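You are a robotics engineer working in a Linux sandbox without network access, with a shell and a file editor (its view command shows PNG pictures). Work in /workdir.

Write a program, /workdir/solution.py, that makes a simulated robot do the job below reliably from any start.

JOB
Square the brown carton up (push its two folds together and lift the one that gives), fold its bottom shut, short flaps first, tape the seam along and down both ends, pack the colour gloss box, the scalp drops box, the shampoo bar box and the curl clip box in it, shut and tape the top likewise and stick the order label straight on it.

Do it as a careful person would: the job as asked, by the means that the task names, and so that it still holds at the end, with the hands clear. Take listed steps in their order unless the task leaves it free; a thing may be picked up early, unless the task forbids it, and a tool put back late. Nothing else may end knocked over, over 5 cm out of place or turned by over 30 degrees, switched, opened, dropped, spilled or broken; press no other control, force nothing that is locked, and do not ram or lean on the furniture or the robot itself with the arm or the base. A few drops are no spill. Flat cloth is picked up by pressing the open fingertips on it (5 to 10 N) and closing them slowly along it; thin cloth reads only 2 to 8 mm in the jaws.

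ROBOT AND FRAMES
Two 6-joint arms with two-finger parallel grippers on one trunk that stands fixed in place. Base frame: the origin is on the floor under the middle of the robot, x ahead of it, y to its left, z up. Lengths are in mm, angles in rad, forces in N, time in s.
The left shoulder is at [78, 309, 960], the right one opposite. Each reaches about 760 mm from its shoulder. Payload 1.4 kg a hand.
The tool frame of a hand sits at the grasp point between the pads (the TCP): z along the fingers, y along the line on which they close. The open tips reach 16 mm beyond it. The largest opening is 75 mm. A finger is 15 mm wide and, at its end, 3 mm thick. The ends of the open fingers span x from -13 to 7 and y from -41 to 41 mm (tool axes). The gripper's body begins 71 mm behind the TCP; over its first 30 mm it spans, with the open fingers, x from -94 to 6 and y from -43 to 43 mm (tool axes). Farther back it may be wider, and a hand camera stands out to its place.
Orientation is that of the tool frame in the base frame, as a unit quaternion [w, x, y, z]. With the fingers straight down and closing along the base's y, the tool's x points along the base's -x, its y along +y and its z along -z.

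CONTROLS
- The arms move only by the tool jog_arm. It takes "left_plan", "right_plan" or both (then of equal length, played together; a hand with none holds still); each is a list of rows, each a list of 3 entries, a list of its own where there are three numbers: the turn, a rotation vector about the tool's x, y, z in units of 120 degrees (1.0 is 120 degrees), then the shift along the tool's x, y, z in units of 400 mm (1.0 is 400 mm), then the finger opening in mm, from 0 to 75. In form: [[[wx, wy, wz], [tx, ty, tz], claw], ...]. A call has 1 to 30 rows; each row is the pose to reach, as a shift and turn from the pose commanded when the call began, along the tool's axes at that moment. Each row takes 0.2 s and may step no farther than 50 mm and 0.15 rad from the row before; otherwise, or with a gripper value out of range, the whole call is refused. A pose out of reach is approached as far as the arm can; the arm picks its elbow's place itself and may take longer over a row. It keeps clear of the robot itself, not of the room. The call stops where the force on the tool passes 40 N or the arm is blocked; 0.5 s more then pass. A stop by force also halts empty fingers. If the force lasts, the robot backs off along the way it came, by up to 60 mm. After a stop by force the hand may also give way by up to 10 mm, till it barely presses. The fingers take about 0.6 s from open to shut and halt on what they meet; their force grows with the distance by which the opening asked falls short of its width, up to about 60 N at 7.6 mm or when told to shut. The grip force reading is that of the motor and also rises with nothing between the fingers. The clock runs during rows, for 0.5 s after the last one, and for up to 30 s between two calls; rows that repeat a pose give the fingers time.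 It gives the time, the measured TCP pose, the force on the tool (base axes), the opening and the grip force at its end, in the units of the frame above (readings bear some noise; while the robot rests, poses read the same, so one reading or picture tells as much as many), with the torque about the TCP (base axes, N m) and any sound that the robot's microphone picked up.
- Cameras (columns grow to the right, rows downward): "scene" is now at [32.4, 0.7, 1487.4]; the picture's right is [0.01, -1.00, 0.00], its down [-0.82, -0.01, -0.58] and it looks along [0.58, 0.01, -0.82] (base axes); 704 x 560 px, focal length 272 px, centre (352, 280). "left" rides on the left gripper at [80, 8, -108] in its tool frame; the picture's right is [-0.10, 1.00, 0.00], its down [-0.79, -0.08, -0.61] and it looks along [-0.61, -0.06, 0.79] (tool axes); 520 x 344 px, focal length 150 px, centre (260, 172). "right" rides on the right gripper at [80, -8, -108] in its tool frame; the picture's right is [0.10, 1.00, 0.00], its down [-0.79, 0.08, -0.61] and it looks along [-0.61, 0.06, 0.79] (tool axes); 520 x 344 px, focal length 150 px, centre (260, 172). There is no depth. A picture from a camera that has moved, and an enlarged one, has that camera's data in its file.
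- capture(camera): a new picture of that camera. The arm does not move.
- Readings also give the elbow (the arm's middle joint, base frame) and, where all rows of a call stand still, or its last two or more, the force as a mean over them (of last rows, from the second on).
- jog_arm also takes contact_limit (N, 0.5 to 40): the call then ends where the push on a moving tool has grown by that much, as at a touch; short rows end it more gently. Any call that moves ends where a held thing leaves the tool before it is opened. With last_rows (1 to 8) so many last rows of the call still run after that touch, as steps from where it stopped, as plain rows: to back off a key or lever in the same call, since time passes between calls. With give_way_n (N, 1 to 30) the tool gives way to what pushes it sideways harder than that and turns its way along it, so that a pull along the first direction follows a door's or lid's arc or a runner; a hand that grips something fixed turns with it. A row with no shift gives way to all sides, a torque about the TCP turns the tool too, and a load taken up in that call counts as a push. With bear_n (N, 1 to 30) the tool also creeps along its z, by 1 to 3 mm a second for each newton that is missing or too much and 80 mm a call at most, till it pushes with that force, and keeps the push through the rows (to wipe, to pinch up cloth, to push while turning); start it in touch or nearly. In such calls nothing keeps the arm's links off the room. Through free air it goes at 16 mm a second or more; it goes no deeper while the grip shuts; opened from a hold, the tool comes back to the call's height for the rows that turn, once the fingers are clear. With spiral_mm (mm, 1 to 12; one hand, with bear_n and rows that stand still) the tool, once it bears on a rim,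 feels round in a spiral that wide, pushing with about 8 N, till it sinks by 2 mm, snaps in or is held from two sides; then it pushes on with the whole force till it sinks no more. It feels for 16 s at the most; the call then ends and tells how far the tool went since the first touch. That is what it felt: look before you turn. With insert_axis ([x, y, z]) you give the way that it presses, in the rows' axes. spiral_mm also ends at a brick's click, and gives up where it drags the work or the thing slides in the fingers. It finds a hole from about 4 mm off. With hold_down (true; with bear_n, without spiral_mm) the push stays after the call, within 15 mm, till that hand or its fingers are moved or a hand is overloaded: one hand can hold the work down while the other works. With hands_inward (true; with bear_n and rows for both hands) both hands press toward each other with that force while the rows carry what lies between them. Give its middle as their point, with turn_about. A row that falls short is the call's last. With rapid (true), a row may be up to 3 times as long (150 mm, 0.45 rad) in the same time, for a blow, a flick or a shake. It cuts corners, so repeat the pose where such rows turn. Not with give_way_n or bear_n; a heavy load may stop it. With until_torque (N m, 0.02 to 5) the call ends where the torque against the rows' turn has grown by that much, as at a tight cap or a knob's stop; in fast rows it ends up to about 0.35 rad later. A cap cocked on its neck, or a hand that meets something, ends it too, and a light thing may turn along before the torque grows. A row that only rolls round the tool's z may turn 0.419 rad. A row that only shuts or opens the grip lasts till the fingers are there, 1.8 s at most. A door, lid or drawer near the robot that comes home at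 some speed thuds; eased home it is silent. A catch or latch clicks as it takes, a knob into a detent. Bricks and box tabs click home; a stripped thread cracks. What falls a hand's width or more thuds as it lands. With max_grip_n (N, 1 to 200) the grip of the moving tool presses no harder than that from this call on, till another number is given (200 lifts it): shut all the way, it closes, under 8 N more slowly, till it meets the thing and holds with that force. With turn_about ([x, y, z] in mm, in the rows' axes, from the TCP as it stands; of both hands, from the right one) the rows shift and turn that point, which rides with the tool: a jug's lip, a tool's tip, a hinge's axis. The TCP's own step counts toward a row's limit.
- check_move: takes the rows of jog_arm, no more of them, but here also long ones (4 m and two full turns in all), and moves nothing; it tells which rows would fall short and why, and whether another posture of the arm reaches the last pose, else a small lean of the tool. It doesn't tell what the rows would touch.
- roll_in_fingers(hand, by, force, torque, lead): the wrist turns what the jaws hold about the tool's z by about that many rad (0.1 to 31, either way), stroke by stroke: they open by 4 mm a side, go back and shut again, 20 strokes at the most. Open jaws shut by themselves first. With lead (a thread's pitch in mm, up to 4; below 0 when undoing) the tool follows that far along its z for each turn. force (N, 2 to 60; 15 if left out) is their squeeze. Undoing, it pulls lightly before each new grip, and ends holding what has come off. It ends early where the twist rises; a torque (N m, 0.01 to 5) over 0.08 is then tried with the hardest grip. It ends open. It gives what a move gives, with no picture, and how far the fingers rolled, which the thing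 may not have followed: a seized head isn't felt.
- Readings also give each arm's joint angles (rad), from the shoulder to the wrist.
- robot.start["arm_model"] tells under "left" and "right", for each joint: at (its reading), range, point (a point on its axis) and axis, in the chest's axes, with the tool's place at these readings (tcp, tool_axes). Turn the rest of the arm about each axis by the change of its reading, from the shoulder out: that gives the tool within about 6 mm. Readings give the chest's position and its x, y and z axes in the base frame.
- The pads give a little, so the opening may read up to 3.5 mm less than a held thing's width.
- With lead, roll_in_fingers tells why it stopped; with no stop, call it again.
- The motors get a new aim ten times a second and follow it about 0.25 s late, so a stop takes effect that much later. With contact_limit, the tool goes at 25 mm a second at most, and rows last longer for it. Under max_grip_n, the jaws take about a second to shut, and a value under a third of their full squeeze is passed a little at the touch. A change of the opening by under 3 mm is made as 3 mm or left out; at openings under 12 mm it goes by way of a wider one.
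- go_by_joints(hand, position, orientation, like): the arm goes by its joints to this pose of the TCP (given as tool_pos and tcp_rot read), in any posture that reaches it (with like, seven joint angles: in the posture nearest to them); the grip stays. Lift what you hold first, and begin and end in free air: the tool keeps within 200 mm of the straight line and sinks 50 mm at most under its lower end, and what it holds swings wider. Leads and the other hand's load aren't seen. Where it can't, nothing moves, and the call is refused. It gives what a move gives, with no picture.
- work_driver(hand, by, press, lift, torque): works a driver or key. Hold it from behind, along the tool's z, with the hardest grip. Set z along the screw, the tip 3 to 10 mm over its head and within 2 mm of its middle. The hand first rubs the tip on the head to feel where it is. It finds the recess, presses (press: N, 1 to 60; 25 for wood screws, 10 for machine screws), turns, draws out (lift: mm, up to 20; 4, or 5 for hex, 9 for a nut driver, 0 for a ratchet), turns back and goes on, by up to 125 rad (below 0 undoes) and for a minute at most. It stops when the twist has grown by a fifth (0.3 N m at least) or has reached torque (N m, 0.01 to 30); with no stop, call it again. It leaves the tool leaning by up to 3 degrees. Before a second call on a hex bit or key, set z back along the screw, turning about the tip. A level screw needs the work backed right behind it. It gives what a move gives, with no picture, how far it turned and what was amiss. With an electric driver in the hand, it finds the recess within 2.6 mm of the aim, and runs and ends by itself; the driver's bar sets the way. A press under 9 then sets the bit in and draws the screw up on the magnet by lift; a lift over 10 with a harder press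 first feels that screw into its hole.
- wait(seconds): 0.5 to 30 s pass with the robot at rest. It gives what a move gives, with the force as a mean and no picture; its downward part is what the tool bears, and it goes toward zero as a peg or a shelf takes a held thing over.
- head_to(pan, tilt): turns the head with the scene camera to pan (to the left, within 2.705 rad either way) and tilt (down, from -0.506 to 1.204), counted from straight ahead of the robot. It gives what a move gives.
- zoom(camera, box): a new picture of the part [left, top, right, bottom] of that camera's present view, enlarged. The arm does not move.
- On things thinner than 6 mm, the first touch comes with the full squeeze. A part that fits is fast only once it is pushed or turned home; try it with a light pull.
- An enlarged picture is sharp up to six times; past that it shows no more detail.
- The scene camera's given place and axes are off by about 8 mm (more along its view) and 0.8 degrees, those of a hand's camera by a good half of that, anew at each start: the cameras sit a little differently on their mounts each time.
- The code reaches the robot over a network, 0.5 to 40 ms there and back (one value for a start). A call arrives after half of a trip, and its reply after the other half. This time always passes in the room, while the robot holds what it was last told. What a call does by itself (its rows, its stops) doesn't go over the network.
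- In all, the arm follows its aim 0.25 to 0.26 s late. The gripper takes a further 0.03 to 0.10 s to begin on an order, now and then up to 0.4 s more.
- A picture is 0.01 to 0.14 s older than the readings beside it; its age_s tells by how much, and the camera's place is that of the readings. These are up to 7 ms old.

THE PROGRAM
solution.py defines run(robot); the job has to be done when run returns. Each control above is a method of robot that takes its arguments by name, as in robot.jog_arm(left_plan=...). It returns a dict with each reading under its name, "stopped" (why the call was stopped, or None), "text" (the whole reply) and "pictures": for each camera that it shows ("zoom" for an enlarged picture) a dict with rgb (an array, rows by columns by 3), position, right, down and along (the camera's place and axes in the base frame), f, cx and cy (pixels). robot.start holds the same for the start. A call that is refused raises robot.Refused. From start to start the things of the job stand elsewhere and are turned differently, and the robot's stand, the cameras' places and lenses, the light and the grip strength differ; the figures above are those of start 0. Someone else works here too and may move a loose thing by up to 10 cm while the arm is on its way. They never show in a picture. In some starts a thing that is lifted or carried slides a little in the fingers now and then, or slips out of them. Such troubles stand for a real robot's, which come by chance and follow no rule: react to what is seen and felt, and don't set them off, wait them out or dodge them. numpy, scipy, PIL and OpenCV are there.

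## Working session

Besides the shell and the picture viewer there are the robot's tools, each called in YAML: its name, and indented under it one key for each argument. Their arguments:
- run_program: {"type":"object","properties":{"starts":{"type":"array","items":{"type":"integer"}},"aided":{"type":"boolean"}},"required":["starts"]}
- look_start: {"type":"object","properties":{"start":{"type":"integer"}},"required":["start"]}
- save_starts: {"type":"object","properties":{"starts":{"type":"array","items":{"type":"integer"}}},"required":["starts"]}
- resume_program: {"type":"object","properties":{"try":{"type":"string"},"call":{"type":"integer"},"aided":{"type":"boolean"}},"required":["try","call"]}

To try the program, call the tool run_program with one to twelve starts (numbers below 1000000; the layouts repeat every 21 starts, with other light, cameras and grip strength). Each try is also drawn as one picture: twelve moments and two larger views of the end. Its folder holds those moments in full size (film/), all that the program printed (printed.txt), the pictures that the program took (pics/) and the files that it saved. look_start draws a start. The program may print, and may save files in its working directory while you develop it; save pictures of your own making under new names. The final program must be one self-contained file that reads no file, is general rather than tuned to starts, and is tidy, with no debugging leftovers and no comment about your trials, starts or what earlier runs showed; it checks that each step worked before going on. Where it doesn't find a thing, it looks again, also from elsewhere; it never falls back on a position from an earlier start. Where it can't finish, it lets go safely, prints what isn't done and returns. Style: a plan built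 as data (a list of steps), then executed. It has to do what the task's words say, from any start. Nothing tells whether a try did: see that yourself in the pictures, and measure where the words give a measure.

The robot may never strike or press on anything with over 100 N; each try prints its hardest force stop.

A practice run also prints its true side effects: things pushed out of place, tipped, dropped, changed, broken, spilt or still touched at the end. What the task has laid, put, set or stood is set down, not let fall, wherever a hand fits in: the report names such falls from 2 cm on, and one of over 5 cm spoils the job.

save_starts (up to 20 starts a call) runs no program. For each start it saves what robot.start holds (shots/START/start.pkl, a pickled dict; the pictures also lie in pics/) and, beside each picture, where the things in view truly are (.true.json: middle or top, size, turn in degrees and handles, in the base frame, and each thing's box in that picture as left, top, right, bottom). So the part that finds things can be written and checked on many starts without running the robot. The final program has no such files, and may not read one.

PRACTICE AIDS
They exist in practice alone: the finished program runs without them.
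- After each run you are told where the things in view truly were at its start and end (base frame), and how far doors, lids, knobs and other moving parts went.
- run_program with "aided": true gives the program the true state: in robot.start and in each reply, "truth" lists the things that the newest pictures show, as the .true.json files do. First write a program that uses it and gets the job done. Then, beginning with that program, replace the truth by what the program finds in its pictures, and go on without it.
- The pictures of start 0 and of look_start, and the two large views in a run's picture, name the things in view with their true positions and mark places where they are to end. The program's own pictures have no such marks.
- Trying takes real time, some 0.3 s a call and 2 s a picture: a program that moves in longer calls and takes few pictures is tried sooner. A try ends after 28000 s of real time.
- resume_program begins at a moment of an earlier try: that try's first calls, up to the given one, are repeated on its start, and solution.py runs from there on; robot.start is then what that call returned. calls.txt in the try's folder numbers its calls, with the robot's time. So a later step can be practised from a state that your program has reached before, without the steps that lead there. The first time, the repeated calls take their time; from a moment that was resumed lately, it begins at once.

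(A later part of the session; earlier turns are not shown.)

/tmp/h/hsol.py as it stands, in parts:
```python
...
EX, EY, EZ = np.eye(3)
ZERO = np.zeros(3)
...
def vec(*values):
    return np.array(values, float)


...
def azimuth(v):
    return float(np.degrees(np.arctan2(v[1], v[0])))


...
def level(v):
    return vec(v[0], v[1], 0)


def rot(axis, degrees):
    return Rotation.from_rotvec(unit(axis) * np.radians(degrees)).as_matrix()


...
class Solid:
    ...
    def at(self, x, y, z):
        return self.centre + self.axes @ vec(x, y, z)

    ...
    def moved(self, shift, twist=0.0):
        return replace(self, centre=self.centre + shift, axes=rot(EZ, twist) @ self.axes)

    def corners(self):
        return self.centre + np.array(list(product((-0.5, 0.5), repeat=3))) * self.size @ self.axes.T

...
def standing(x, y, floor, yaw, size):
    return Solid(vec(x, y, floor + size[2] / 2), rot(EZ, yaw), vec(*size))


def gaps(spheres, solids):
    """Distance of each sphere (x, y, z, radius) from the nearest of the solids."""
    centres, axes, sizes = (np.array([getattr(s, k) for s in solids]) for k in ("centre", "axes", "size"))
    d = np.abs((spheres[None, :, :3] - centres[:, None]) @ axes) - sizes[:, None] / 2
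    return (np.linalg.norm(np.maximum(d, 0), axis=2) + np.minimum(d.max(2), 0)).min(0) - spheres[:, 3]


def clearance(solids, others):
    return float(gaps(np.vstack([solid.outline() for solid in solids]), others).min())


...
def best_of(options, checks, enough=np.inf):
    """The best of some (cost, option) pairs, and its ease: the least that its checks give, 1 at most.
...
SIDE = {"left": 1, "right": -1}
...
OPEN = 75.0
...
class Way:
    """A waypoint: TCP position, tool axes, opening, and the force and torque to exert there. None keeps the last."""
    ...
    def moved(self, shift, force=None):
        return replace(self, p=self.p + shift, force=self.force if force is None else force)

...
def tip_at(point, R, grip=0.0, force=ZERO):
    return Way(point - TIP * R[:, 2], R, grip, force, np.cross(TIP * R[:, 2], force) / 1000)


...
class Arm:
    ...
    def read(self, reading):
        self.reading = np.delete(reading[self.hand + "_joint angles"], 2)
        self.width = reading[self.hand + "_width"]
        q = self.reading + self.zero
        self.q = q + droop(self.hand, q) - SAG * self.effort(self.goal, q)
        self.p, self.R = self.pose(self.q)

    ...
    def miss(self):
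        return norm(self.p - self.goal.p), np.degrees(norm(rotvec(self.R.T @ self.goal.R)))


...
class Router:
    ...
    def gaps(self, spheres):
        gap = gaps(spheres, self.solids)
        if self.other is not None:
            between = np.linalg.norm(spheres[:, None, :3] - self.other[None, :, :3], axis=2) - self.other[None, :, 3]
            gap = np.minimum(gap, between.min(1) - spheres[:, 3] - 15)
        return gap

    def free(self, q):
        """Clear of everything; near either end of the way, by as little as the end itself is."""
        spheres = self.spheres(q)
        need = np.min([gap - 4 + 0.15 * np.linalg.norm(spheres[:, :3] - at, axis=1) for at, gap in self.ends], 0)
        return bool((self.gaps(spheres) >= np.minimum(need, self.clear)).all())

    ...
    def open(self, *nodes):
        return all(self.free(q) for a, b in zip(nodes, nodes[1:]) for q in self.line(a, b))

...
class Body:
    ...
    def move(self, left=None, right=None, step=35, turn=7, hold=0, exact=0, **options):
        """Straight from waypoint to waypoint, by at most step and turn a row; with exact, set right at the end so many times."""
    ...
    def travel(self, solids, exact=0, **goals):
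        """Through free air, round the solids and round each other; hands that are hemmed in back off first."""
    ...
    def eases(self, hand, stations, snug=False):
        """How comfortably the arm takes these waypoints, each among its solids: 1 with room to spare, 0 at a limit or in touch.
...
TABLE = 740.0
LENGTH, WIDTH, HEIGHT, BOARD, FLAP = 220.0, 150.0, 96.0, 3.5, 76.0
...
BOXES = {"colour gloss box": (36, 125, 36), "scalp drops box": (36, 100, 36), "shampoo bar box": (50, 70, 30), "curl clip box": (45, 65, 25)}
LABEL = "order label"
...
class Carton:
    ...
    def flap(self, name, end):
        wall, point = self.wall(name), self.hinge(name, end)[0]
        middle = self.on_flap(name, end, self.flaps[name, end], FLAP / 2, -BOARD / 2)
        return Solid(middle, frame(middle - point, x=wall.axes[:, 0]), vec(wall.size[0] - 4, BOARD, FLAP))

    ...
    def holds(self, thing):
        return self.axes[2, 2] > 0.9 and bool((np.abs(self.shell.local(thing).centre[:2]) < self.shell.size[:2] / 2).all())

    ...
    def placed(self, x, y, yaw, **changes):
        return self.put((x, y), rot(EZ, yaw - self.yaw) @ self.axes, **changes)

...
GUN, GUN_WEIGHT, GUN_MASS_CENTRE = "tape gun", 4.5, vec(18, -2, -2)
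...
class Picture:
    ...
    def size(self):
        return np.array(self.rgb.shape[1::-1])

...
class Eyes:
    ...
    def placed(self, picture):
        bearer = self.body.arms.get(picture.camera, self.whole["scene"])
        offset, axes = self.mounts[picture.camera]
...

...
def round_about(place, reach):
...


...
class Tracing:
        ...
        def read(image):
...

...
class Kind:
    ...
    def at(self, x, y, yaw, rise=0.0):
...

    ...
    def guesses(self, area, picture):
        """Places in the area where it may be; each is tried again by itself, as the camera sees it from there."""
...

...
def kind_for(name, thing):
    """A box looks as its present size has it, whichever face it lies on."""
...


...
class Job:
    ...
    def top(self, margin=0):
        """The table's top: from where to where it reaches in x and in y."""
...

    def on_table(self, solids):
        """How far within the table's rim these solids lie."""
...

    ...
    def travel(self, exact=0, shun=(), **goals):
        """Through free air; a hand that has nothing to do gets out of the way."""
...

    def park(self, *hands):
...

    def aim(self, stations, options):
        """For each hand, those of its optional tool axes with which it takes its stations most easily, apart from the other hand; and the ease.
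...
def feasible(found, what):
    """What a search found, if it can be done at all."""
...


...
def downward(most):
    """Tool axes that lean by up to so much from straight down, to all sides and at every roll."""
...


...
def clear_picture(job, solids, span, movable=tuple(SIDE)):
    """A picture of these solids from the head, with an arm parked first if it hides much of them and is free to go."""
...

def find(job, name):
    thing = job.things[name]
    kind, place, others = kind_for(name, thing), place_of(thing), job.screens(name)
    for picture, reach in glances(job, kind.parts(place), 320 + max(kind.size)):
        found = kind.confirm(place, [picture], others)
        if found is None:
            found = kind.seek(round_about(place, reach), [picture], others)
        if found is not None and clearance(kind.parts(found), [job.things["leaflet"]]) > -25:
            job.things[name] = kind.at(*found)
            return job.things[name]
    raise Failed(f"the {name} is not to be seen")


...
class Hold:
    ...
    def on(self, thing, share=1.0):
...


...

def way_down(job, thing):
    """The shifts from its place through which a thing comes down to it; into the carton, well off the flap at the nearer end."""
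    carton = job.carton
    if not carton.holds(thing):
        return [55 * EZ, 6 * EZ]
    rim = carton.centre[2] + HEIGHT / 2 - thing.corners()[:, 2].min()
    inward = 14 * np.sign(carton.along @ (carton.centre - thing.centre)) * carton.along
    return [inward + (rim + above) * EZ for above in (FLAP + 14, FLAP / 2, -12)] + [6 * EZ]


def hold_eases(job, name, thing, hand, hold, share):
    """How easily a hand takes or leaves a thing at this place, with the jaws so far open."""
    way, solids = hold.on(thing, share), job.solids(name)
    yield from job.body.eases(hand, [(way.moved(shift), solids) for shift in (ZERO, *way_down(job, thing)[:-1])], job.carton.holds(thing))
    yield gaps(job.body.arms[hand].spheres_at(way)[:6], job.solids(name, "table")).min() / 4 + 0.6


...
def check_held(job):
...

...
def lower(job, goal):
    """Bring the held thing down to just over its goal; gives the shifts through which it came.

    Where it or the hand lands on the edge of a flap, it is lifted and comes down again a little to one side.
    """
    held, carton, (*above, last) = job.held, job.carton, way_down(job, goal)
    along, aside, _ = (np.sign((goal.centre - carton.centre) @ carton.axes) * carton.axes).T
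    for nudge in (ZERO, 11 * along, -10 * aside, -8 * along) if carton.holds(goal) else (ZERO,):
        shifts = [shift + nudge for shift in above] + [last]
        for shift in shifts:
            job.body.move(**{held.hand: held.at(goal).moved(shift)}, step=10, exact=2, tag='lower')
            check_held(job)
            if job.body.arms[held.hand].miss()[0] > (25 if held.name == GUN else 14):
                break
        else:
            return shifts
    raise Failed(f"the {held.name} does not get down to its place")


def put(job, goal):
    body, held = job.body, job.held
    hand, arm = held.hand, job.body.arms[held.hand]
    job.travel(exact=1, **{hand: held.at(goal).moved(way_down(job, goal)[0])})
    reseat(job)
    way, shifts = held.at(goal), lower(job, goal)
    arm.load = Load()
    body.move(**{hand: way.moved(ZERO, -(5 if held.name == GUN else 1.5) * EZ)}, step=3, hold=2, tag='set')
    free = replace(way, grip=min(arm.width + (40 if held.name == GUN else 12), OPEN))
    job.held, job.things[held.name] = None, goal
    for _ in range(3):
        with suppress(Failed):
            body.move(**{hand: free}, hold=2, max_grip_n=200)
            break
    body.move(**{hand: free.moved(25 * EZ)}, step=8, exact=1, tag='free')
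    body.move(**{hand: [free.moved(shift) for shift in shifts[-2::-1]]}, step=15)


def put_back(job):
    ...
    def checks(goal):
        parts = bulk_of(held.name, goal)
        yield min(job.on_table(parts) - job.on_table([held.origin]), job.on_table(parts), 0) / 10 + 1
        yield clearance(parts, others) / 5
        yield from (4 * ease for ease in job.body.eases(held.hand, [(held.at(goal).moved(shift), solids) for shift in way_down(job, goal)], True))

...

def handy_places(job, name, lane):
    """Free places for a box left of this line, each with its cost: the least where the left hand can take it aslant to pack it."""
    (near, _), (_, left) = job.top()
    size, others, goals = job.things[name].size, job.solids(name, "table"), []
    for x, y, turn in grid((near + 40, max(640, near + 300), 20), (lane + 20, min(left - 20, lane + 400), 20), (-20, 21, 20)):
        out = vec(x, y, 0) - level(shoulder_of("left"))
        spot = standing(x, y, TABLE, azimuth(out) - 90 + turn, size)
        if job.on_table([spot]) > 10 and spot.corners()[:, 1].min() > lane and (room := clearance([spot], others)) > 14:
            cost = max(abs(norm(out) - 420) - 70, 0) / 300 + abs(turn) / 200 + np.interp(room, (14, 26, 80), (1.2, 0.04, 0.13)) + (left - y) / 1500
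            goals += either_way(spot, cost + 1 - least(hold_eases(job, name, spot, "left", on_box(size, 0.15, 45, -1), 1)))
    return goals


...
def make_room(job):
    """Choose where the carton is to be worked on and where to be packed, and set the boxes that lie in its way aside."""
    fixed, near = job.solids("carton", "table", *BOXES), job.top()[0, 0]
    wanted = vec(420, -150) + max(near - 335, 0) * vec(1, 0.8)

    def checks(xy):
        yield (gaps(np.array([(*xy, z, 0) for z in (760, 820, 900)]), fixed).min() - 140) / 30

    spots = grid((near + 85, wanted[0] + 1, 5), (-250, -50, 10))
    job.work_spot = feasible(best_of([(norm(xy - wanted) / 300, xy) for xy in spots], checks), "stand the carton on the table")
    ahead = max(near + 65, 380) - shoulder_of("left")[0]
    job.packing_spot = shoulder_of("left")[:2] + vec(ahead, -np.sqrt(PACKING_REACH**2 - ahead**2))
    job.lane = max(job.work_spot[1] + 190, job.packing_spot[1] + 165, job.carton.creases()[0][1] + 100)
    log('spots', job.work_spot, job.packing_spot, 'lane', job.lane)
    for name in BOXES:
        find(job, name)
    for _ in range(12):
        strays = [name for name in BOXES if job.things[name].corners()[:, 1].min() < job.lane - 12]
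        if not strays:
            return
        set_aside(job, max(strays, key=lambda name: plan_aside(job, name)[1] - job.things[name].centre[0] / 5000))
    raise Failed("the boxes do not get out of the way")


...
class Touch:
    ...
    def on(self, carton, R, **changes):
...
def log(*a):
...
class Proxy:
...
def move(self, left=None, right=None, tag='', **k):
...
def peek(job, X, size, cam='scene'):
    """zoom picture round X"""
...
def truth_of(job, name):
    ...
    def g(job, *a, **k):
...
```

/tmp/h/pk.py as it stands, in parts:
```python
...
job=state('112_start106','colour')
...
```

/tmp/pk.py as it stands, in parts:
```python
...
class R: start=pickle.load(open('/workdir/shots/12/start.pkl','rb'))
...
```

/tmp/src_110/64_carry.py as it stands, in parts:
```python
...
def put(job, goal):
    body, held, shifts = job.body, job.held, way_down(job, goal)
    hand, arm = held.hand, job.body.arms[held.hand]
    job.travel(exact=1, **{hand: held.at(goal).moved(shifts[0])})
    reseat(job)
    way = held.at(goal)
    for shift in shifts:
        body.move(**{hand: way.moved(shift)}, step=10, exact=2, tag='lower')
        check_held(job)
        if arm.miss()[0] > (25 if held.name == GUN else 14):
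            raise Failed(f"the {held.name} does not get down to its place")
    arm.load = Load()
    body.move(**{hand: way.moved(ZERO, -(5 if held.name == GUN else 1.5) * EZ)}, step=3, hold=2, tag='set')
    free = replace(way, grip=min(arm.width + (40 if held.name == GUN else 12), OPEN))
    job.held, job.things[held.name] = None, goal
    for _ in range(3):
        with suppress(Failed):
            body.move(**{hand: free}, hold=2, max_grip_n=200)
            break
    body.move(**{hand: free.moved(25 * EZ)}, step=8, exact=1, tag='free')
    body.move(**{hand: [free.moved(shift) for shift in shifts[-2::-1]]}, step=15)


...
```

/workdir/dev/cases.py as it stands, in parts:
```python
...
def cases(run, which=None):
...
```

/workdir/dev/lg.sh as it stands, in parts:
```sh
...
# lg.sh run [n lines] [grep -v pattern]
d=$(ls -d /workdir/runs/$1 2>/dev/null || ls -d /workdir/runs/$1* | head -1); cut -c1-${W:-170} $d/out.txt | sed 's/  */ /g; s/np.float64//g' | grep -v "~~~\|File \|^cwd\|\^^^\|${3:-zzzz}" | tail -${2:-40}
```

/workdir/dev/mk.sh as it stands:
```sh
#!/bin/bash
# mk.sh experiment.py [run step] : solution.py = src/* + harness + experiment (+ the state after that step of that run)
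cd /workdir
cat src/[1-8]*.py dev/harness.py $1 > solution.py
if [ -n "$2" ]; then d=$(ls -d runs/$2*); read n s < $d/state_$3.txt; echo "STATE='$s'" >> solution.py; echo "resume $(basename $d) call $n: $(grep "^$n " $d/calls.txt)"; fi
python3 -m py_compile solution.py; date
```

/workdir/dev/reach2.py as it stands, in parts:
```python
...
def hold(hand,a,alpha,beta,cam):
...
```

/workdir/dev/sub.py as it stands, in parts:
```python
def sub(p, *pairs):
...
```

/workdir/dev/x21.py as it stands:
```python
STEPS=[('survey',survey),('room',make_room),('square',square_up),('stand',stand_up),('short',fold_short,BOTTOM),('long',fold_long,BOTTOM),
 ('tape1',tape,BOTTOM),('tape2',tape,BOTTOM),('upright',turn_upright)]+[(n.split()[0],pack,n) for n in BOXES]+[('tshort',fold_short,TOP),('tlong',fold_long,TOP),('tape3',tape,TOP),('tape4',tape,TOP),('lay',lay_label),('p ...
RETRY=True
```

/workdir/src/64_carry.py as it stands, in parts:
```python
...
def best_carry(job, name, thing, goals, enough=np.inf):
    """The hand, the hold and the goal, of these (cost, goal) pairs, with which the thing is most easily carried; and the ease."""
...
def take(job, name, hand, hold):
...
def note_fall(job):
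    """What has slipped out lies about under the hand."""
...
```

```bash
cd /workdir; cp -r src /tmp/src_112; cp /tmp/src_110/64_carry.py src/64_carry.py; cat > /tmp/e1.py <<'E'
exec(open('/workdir/dev/sub.py').read())
sub('src/64_carry.py',
'''def way_down(job, thing):
    """The shifts from its place through which a thing comes down to it; into the carton, well off the flap at the nearer end."""
    carton = job.carton
    if not carton.holds(thing):
        return [55 * EZ, 6 * EZ]
    rim = carton.centre[2] + HEIGHT / 2 - thing.corners()[:, 2].min()
    inward = 14 * np.sign(carton.along @ (carton.centre - thing.centre)) * carton.along
    return [inward + (rim + above) * EZ for above in (FLAP + 14, FLAP / 2, -12)] + [6 * EZ]
''',
'''def way_down(job, thing, way):
    """The waypoints on which a thing comes down to just over its place, where this waypoint has it.

    Into the carton it passes well off the flap at the nearer end. Then it keeps to that end, and the hand steep, till the camera is past the other flap.
    """
    carton = job.carton
    if not carton.holds(thing):
        return [way.moved(55 * EZ), way.moved(6 * EZ)]
    rim = carton.centre[2] + HEIGHT / 2 - thing.corners()[:, 2].min()
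    inward = np.sign(carton.along @ (carton.centre - thing.centre)) * carton.along
    lean = np.degrees(np.arcsin(-way.R[:, 2] @ inward))
    steep = rot(np.cross(inward, EZ), max(lean - 34, 0)) @ way.R
    return [tip_at(way.tip + off * inward + (rim + above) * EZ, steep, way.grip)
            for off, above in ((17, FLAP + 14), (16, FLAP - 16), (0, 18), (0, -24))] + [way.moved(6 * EZ)]
''',
'''    """How easily a hand takes or leaves a thing at this place, with the jaws so far open."""
    way, solids = hold.on(thing, share), job.solids(name)
    yield from job.body.eases(hand, [(way.moved(shift), solids) for shift in (ZERO, *way_down(job, thing)[:-1])], job.carton.holds(thing))
''',
'''    """How easily a hand takes or leaves a thing at this place, with the jaws so far open, even if it came straight down."""
    way, solids = hold.on(thing, share), job.solids(name)
    *above, _ = way_down(job, thing, way)
    stations = [way, *(station.moved(level(above[0].p - station.p)) for station in above)]
    yield from job.body.eases(hand, [(station, solids) for station in stations], job.carton.holds(thing))
''',
'''    body, held, shifts = job.body, job.held, way_down(job, goal)
''','''    body, held = job.body, job.held
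''',
'''held.at(goal).moved(shifts[0])})''','''way_down(job, goal, held.at(goal))[0]})''',
'''    for shift in shifts:
        body.move(**{hand: way.moved(shift)}, step=10, exact=2, tag='lower')
        check_held(job)
        if arm.miss()[0] > (25 if held.name == GUN else 14):
''','''    stations = way_down(job, goal, way)
    for station in stations:
        body.move(**{hand: station}, step=10, exact=2, tag='lower')
        check_held(job)
        if arm.miss()[0] > (25 if held.name == GUN else 18):
''',
'''[free.moved(shift) for shift in shifts[-2::-1]]''','''[replace(station, grip=free.grip) for station in stations[-2::-1]]''',
'''[(held.at(goal).moved(shift), solids) for shift in way_down(job, goal)]''','''[(way, solids) for way in way_down(job, goal, held.at(goal))]''',
'''def handy_places(''','''def lay_flat(job, name):
    """A box that has fallen may lean on another or stand on end: sweep a finger through where its tint shows, too high to touch it if it lies flat."""
    thing, others = job.things[name], job.solids(name, "table")
    places = kind_for(name, thing).guesses(round_about(thing.centre, 160), clear_picture(job, [thing], 500))

    def checks(option):
        spot, toward = option
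        fallen = [standing(*(spot + far * toward)[:2], TABLE, azimuth(toward), (70, 70, 30)) for far in (50, 100)]
        yield job.on_table(fallen) / 30
        yield clearance(fallen, others) / 60 + 0.3
        yield gaps(np.array([(*spot + far * toward, 4) for far in range(-60, 41, 20)]), others).min() / 6

    spot, toward = feasible(best_of([(k + toward[0] / 10, (vec(x, y, TABLE + thing.size[2] + 7), toward)) for k, (x, y, _) in enumerate(places)
                                     for toward in map(heading, range(0, 360, 20))], checks), f"lay the {name} flat")
    points, solids = (spot - 60 * toward, spot + 40 * toward), job.solids(name)
    ways = [job.aim(lambda h, R: [(tip_at(point, R), solids) for point in points], {hand: downward(36)}) for hand in SIDE]
    (hand, R), = feasible(max(ways, key=lambda pair: pair[1]), f"lay the {name} flat").items()
    job.travel(**{hand: tip_at(points[0] + 80 * EZ, R)})
    job.body.move(**{hand: tip_at(points[0], R)}, step=12, exact=1)
    job.body.move(**{hand: [tip_at(points[1], R), tip_at(points[1] + 80 * EZ, R)]}, step=5, tag='swept')
    job.things[name] = thing.moved(level(points[1] - thing.centre))


def find_box(job, name):
    try:
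        find(job, name)
    except Failed:
        lay_flat(job, name)
        find(job, name)


def handy_places(''',
'''    for name in BOXES:
        find(job, name)
''','''    for name in BOXES:
        find_box(job, name)
''')
sub('src/76_pack.py','''    find(job, name)
''','''    find_box(job, name)
''')
E
python3 /tmp/e1.py; cat src/[1-8]*.py dev/harness.py dev/x21.py > /tmp/h/hsol.py; python3 /tmp/h/pk.py | sed 's/np.float64//g; s/[()]//g' | grep -v " -0.03 -"; cat dev/cases.py | head -50
```

```text
colour gloss box
   0.16 0.34 -80 -45 0.7 [3.6, 0.38, 1.22, 2.21, 2.6, 0.34, 3.39, 2.34, 1.08, 0.52, 4.47]
   -0.04 0.06 -61 -32 0.8 [2.78, 0.88, 1.74, 2.49, 2.87, 0.38, 3.44, 2.27, 0.73, 0.06, 4.55]
scalp drops box
   0.16 0.34 -80 -45 0.7 [3.72, 0.76, 1.62, 2.43, 2.8, 0.34, 3.37, 2.28, 0.98, 0.52, 4.47]
   0.05 0.15 -65 -32 0.8 [2.82, 0.93, 1.81, 2.53, 2.9, 0.38, 3.4, 2.25, 0.74, 0.15, 4.55]
shampoo bar box
   0.34 0.45 -71 -32 0.8 [2.54, 0.83, 1.67, 2.44, 2.8, 0.5, 3.37, 2.25, 0.87, 0.45, 2.92]
   0.29 0.46 -81 -45 0.7 [3.61, 0.73, 1.56, 2.37, 2.73, 0.46, 3.26, 2.22, 1.05, 0.58, 2.79]
   0.25 0.38 -71 -45 0.7 [3.82, 1.29, 2.14, 2.66, 2.99, 0.46, 3.19, 2.06, 0.7, 0.38, 2.79]
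   0.24 0.39 -71 -56 0.6 [3.8, 1.17, 2.01, 2.6, 2.94, 0.39, 3.2, 2.08, 0.72, 0.4, 2.66]
   0.19 0.39 -81 -56 0.6 [3.83, 0.62, 1.44, 2.31, 2.68, 0.39, 3.2, 2.14, 0.99, 0.5, 2.66]
curl clip box
   0.24 0.34 -70 -32 0.8 [2.5, 0.8, 1.63, 2.41, 2.77, 0.4, 3.06, 1.93, 0.59, 0.34, 2.7]
   0.15 0.33 -80 -45 0.7 [3.59, 0.96, 1.78, 2.48, 2.82, 0.33, 2.99, 1.91, 0.76, 0.38, 2.58]
   0.11 0.24 -70 -45 0.7 [3.57, 1.48, 2.26, 2.73, 3.06, 0.33, 2.86, 1.73, 0.41, 0.24, 2.58]
   0.08 0.22 -70 -56 0.6 [3.39, 1.6, 2.32, 2.79, 3.11, 0.25, 2.87, 1.74, 0.41, 0.22, 2.44]
   0.06 0.25 -80 -56 0.6 [3.42, 1.08, 1.9, 2.54, 2.88, 0.25, 2.99, 1.92, 0.75, 0.3, 2.44]
"""Replay of recorded perception cases: for name, n, job, args, kw, shots in cases(run)"""
exec(open('/workdir/dev/data.py').read())
import base64
def cases(run, which=None):
    D = load(run)
    for line in open(rundir(run) + '/cases.txt'):
        name, n, frozen = pickle.loads(base64.b64decode(line))
        if which and name != which: continue
        job, a, k = thaw(frozen)
        yield name, n, job, a, k, [d for d in D if d['n'] > n]
```

```bash
cd /workdir; cat > /tmp/e2.py <<'E'
exec(open('/workdir/dev/sub.py').read())
sub('src/64_carry.py',
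'''    steep = rot(np.cross(inward, EZ), max(lean - 34, 0)) @ way.R
    return [tip_at(way.tip + off * inward + (rim + above) * EZ, steep, way.grip)
            for off, above in ((17, FLAP + 14), (16, FLAP - 16), (0, 18), (0, -24))] + [way.moved(6 * EZ)]
''','''    return [tip_at(way.tip + off * inward + (rim + above) * EZ, rot(np.cross(inward, EZ), max(lean - most, 0)) @ way.R, way.grip)
            for off, above, most in ((17, FLAP + 14, 42), (20, FLAP - 16, 37), (0, 18, 32), (0, -24, 32))] + [way.moved(6 * EZ)]
''')
E
python3 /tmp/e2.py; cat src/[1-8]*.py dev/harness.py dev/x21.py > /tmp/h/hsol.py; python3 /tmp/h/pk.py | sed 's/np.float64//g; s/[()]//g' | grep -v " -0.03 -" | head -9; dev/mk.sh dev/x21.py; cat dev/data.py | head -40
```

```text
colour gloss box
   0.16 0.34 -80 -45 0.7 [3.6, 2.4, 2.11, 1.8, 2.4, 0.34, 2.63, 2.04, 1.19, 0.55, 4.47]
   -0.04 0.06 -61 -32 0.8 [2.78, 0.88, 1.74, 2.49, 2.87, 0.38, 3.44, 2.27, 0.73, 0.06, 4.55]
scalp drops box
   0.16 0.34 -80 -45 0.7 [3.72, 2.61, 2.37, 2.2, 2.61, 0.34, 2.55, 1.95, 1.09, 0.55, 4.47]
   0.05 0.15 -65 -32 0.8 [2.82, 0.93, 1.81, 2.53, 2.9, 0.38, 3.4, 2.25, 0.74, 0.15, 4.55]
shampoo bar box
   0.34 0.45 -71 -32 0.8 [2.54, 0.83, 1.67, 2.44, 2.8, 0.5, 3.37, 2.25, 0.87, 0.45, 2.92]
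   0.29 0.46 -81 -45 0.7 [3.61, 2.57, 2.33, 2.12, 2.54, 0.46, 2.51, 1.93, 1.15, 0.6, 2.79]
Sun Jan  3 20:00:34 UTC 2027
exec(open('/workdir/dev/imp.py').read())
from s import *
import json,glob,time,pickle,os,sys
from PIL import Image
def rundir(run): return f"/workdir/runs/{run}" if os.path.isdir(f"/workdir/runs/{run}") else glob.glob(f"/workdir/runs/{run}*")[0]
def load(run):
    d=rundir(run)
    rows=[json.loads(l) for l in open(d+'/truth.jsonl')]
    fs=sorted(glob.glob(d+'/pics/*.png'),key=lambda f:int(os.path.basename(f).split('_')[0])); fs=[f for f in fs if not os.path.basename(f).startswith('000')]
    out=[]; k=len(fs)-1
    for r in rows[::-1]:
        want='zoom' if r['call']=='zoom' else r['args']['camera']
        while not fs[k].endswith(want+'.png'): k-=1
        f=fs[k]; k-=1
        j=json.load(open(f[:-4]+'.json')); j['rgb']=np.array(Image.open(f).convert('RGB'))
        out.append(dict(name=os.path.basename(f)[:-4],cam=r['args']['camera'],shot=j,read=r['read'],truth=r['truth'],n=r['n'],call=r['call']))
    return out[::-1]
class Still:
    def __init__(s,start): s.start=start
def start_of(run):
    d=rundir(run); P={}
    for c in ('scene','left','right'):
        j=json.load(open(f'{d}/pics/000_{c}.json')); j['rgb']=np.array(Image.open(f'{d}/pics/000_{c}.png').convert('RGB')); P[c]=j
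    return P
def restore(run,step='cal'):
    import base64
    n,s=open(rundir(run)+f'/state_{step}.txt').read().split()
    return thaw(pickle.loads(base64.b64decode(s))[2])
def placed(job,d):
    job.body.take(scalars(d['read'])); p=job.eyes.placed(Picture.given(d['cam'],d['shot'])); return replace(p,hidden=p.covered(job.body.spheres()))
def draw(im,pic,solids,col=(255,0,0),k=1):
    for s in solids:
        c=s.corners()
        if pic.depth(c).min()<20: continue
        u=(pic.pixels(c)+.5)*k-.5
        for bit in (1,2,4):
            for i in range(8):
                if not i&bit: cv2.line(im,tuple((u[i]*16).astype(int).tolist()),tuple((u[i|bit]*16).astype(int).tolist()),col,1,cv2.LINE_AA,4)
    return im
def sheet(ims,cols,name='a',w=None):
```

```bash
cd /workdir; cat > /tmp/lf.py <<'E'
exec(open('/workdir/dev/cases.py').read())
import s
for name,n,job,a,k,shots in cases('112_start105','find'):
    if n<970 or n>1030: continue
    pic=placed(job,shots[0]); print(n,a,shots[0]['name'],[(t['name'],t['centre']) for t in shots[0]['truth'] if 'box' in t['name']], job.things[a[0]].centre)
    s.clear_picture=lambda *a,**k: pic
    s.log=print
    job.travel=lambda **w: print('travel',{h:x.tip for h,x in w.items()})
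    job.body.move=lambda **w: print('move',{h:[y.tip for y in np.atleast_1d(x)] for h,x in w.items() if h in SIDE})
    t=time.time(); s.lay_flat(job,a[0]); print(time.time()-t, job.top())
E
python3 /tmp/lf.py
```

```text
980 ('shampoo bar box',) 1043_zoom [('colour gloss box', [531.0, -50.0, 765.0]), ('scalp drops box', [478.0, -70.0, 765.0]), ('shampoo bar box', [576.0, 208.0, 779.0]), ('curl clip box', [540.0, 162.0, 752.0])] [544.2 231.2 755. ]
aim 1.0 [('l', 1.0, [0.41, -0.0, -0.91], [-0.91, -0.0, -0.41])]
aim -1.03 [('r', -0.03, [0.0, 0.0, -1.0], [-0.0, -1.0, 0.0])]
travel {'left': array([531.9, 203.7, 857. ])}
move {'left': [array([531.9, 203.7, 777. ])]}
move {'left': [array([625.8, 237.9, 777. ]), array([625.8, 237.9, 857. ])]}
0.42147231101989746 [[ 397.5 1088.4]
 [-860.7  334. ]]
1006 ('shampoo bar box',) 1070_zoom [('colour gloss box', [531.0, -50.0, 765.0]), ('scalp drops box', [478.0, -70.0, 765.0]), ('shampoo bar box', [576.0, 208.0, 779.0]), ('curl clip box', [540.0, 162.0, 752.0])] [544.2 231.2 755. ]
aim 1.0 [('l', 1.0, [0.41, -0.0, -0.91], [-0.91, -0.0, -0.41])]
aim -1.03 [('r', -0.03, [0.0, 0.0, -1.0], [-0.0, -1.0, 0.0])]
travel {'left': array([531.9, 203.7, 857. ])}
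move {'left': [array([531.9, 203.7, 777. ])]}
move {'left': [array([625.8, 237.9, 777. ]), array([625.8, 237.9, 857. ])]}
0.385481595993042 [[ 397.5 1088.4]
 [-860.7  334. ]]
```

```bash
cd /workdir; cat > /tmp/e3.py <<'E'
exec(open('/workdir/dev/sub.py').read())
sub('src/64_carry.py','for far in range(-60, 41, 20)]','for far in range(-72, 41, 16)]','(spot - 60 * toward,','(spot - 72 * toward,')
E
python3 /tmp/e3.py
cat > dev/spoil.py <<'E'


def spoil(job):
    t = [t for t in job.body.robot.start.get('truth') or [] if t['name'] == LABEL]
    k = int(sum(t[0]['centre'][:2])) % 5 if t else 0
    sh, cu = list(BOXES)[2:]
    name = (sh, sh, cu, sh, cu)[k]
    job.park(); a, b = find(job, sh), find(job, cu); thing = job.things[name]
    if k == 0: goals = [replace(a, centre=b.at(s * 31, 0, 33), axes=b.axes @ rot(EZ, t)) for s in (1, -1) for t in (20, 200, -20, 160)]
    else:
        goals = [replace(thing, axes=thing.axes @ (rot(EY, s * 62) if k < 3 else rot(EX, s * 80))) for s in (1, -1)]
        goals = [g.moved((TABLE + 8 - g.corners()[:, 2].min()) * EZ) for g in goals]
    how, ease = best_carry(job, name, thing, [(0, g) for g in goals])
    log('SPOIL', k, name, round(ease, 2))
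    if ease < 0.1: return
    take(job, name, *how[:2]); hand = how[0]
    job.travel(**{hand: job.held.at(how[2]).moved(50 * EZ)})
    job.body.move(**{hand: job.held.at(how[2])}, step=10, exact=1)
    note_fall(job)
    for _ in range(2):
        with suppress(Failed): job.body.move(**{hand: Way(grip=OPEN)}, hold=3, max_grip_n=200)
    arm = job.body.arms[hand]
    job.body.move(**{hand: arm.goal.moved(-50 * arm.R[:, 2] + 10 * EZ)}, step=10)
    job.park(); peek(job, job.things[name].centre, 400)
    log('SPOILT', truth_of(job, name))


def spoil_once(job):
    if not getattr(job, 'spoilt', 0):
        job.spoilt = 1; spoil(job)


STEPS = STEPS[:11] + [('spoil', spoil_once)] + STEPS[11:14]
E
sed -n '/^_put = put/,$p' dev/diag.py > /tmp/d.py; cat /tmp/d.py dev/x21.py dev/spoil.py > dev/x35.py; dev/mk.sh dev/x21.py; cat dev/all.sh; timeout 500 dev/all.sh tshort upright 3 16; grep -E "^carry|lower|MISHAP|!!" /tmp/fake/3/out.txt | tail -26 | cut -c1-150
```

```text
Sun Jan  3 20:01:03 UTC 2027
#!/bin/bash
# all.sh last from K... : dry runs, two at a time
cp /workdir/solution.py /tmp/sol_fake.py; export OMP_NUM_THREADS=1; last=$1; from=$2; shift 2; [ $from = - ] && from=
printf '%s\n' "$@" | xargs -P2 -I{} sh -c "echo {} \$(python3 /workdir/dev/fake.py {} $last $from 2>&1 | tail -1) \$(grep -c '^carry' /tmp/fake/{}/out.txt) carries \$(grep -c '!!\|no route' /tmp/fake/{}/out.txt) warn \$(grep '^==' /tmp/fake/{}/out.txt | tail -1) \$(grep 'Failed:\|Error' /tmp/fake/{}/out.txt | tail -1)"
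16 4 carries 0 warn == tshort done #657 t=292.7 cpu=7.5
3 5 carries 0 warn == tshort done #548 t=323.1 cpu=7.1
  lower #396 t=43.9 l tip=[ 447.8 -134.3  950.2] e=[-0.  0. -0.] re=[ 0.  0. -0.] w=36.0
  lower #397 t=45.4 l tip=[ 447.  -131.4  920.2] e=[-0.  0. -0.] re=[0. 0. 0.] w=36.0
  lower #398 t=47.3 l tip=[ 452.2 -150.7  878.2] e=[-0.  0. -0.] re=[0. 0. 0.] w=36.0
  lower #399 t=49.2 l tip=[ 452.2 -150.7  836.2] e=[-0.  0. -0.] re=[0. 0. 0.] w=36.0
  lower #400 t=51.5 l tip=[ 452.2 -150.7  776.2] e=[-0.   0.  -0.1] re=[ 0.  0. -0.] w=36.0
carry scalp drops box left [ 0.  0. 19.] [0.0, 0.0, -1.0] [464.8 138.4  67.3] -> [461.8 344.3  96.3]
  lower #418 t=87.5 l tip=[461.7 344.3 816. ] e=[-0. -0.  0.] re=[-0.  0. -0.] w=36.0
  lower #419 t=89.4 l tip=[461.7 344.3 767. ] e=[-0.1 -0.  -0. ] re=[-0.  0. -0.] w=36.0
carry scalp drops box left [  0.  -18.7  14.3] [0.0, -0.71, -0.71] [461.8 344.3  96.3] -> [ 394.7 -135.7   15. ]
  lower #434 t=115.3 l tip=[ 398.2 -148.1  950.2] e=[-0.  0. -0.] re=[ 0.  0. -0.] w=36.0
  lower #435 t=116.8 l tip=[ 397.5 -145.2  920.2] e=[-0.  0. -0.] re=[ 0.  0. -0.] w=36.0
  lower #436 t=118.7 l tip=[ 402.6 -164.5  878.2] e=[-0.  0. -0.] re=[0. 0. 0.] w=36.0
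  lower #437 t=120.6 l tip=[ 402.6 -164.5  836.2] e=[-0.  0. -0.] re=[0. 0. 0.] w=36.0
  lower #438 t=122.9 l tip=[ 402.6 -164.5  776.2] e=[-0.  0. -0.] re=[ 0.  0. -0.] w=36.0
carry shampoo bar box left [ 0.  -2.  13.6] [0.0, -0.53, -0.85] [401.8 224.3  97.5] -> [ 448.5 -131.7   15. ]
  lower #456 t=159.3 l tip=[ 446.7 -125.3  946.1] e=[-0.  0.  0.] re=[0. 0. 0.] w=50.0
  lower #457 t=161.0 l tip=[ 446.  -122.4  916.1] e=[-0.  0. -0.] re=[0. 0. 0.] w=50.0
  lower #458 t=162.9 l tip=[ 451.1 -141.7  874. ] e=[-0.  0. -0.] re=[0. 0. 0.] w=50.0
  lower #459 t=164.8 l tip=[ 451.1 -141.7  832. ] e=[-0.  0. -0.] re=[0. 0. 0.] w=50.0
  lower #460 t=166.3 l tip=[ 451.1 -141.7  807.2] e=[-0.  0. -0.] re=[0. 0. 0.] w=50.0
carry curl clip box left [ 0.  -1.3 11.1] [0.0, -0.53, -0.85] [581.8 324.3  72.7] -> [ 393.4 -146.4   15. ]
  lower #478 t=204.1 l tip=[ 391.1 -139.4  940.8] e=[-0.  0.  0.] re=[0. 0. 0.] w=45.0
  lower #479 t=205.8 l tip=[ 390.3 -136.5  910.8] e=[-0.  0. -0.] re=[0. 0. 0.] w=45.0
  lower #480 t=207.7 l tip=[ 395.5 -155.8  868.7] e=[-0.  0. -0.] re=[0. 0. 0.] w=45.0
  lower #481 t=209.6 l tip=[ 395.5 -155.8  826.7] e=[-0.  0. -0.] re=[0. 0. 0.] w=45.0
  lower #482 t=211.1 l tip=[ 395.5 -155.8  802.2] e=[-0.  0. -0.] re=[0. 0. 0.] w=45.0
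```

```bash
cd /workdir; (nohup dev/all.sh curl - 0 1 2 3 4 5 6 7 8 9 10 11 12 13 14 15 16 17 18 19 20 > /tmp/all_new.txt 2>&1 &); sleep 3; dev/mk.sh dev/x35.py
```

```text
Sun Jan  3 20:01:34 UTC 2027
```

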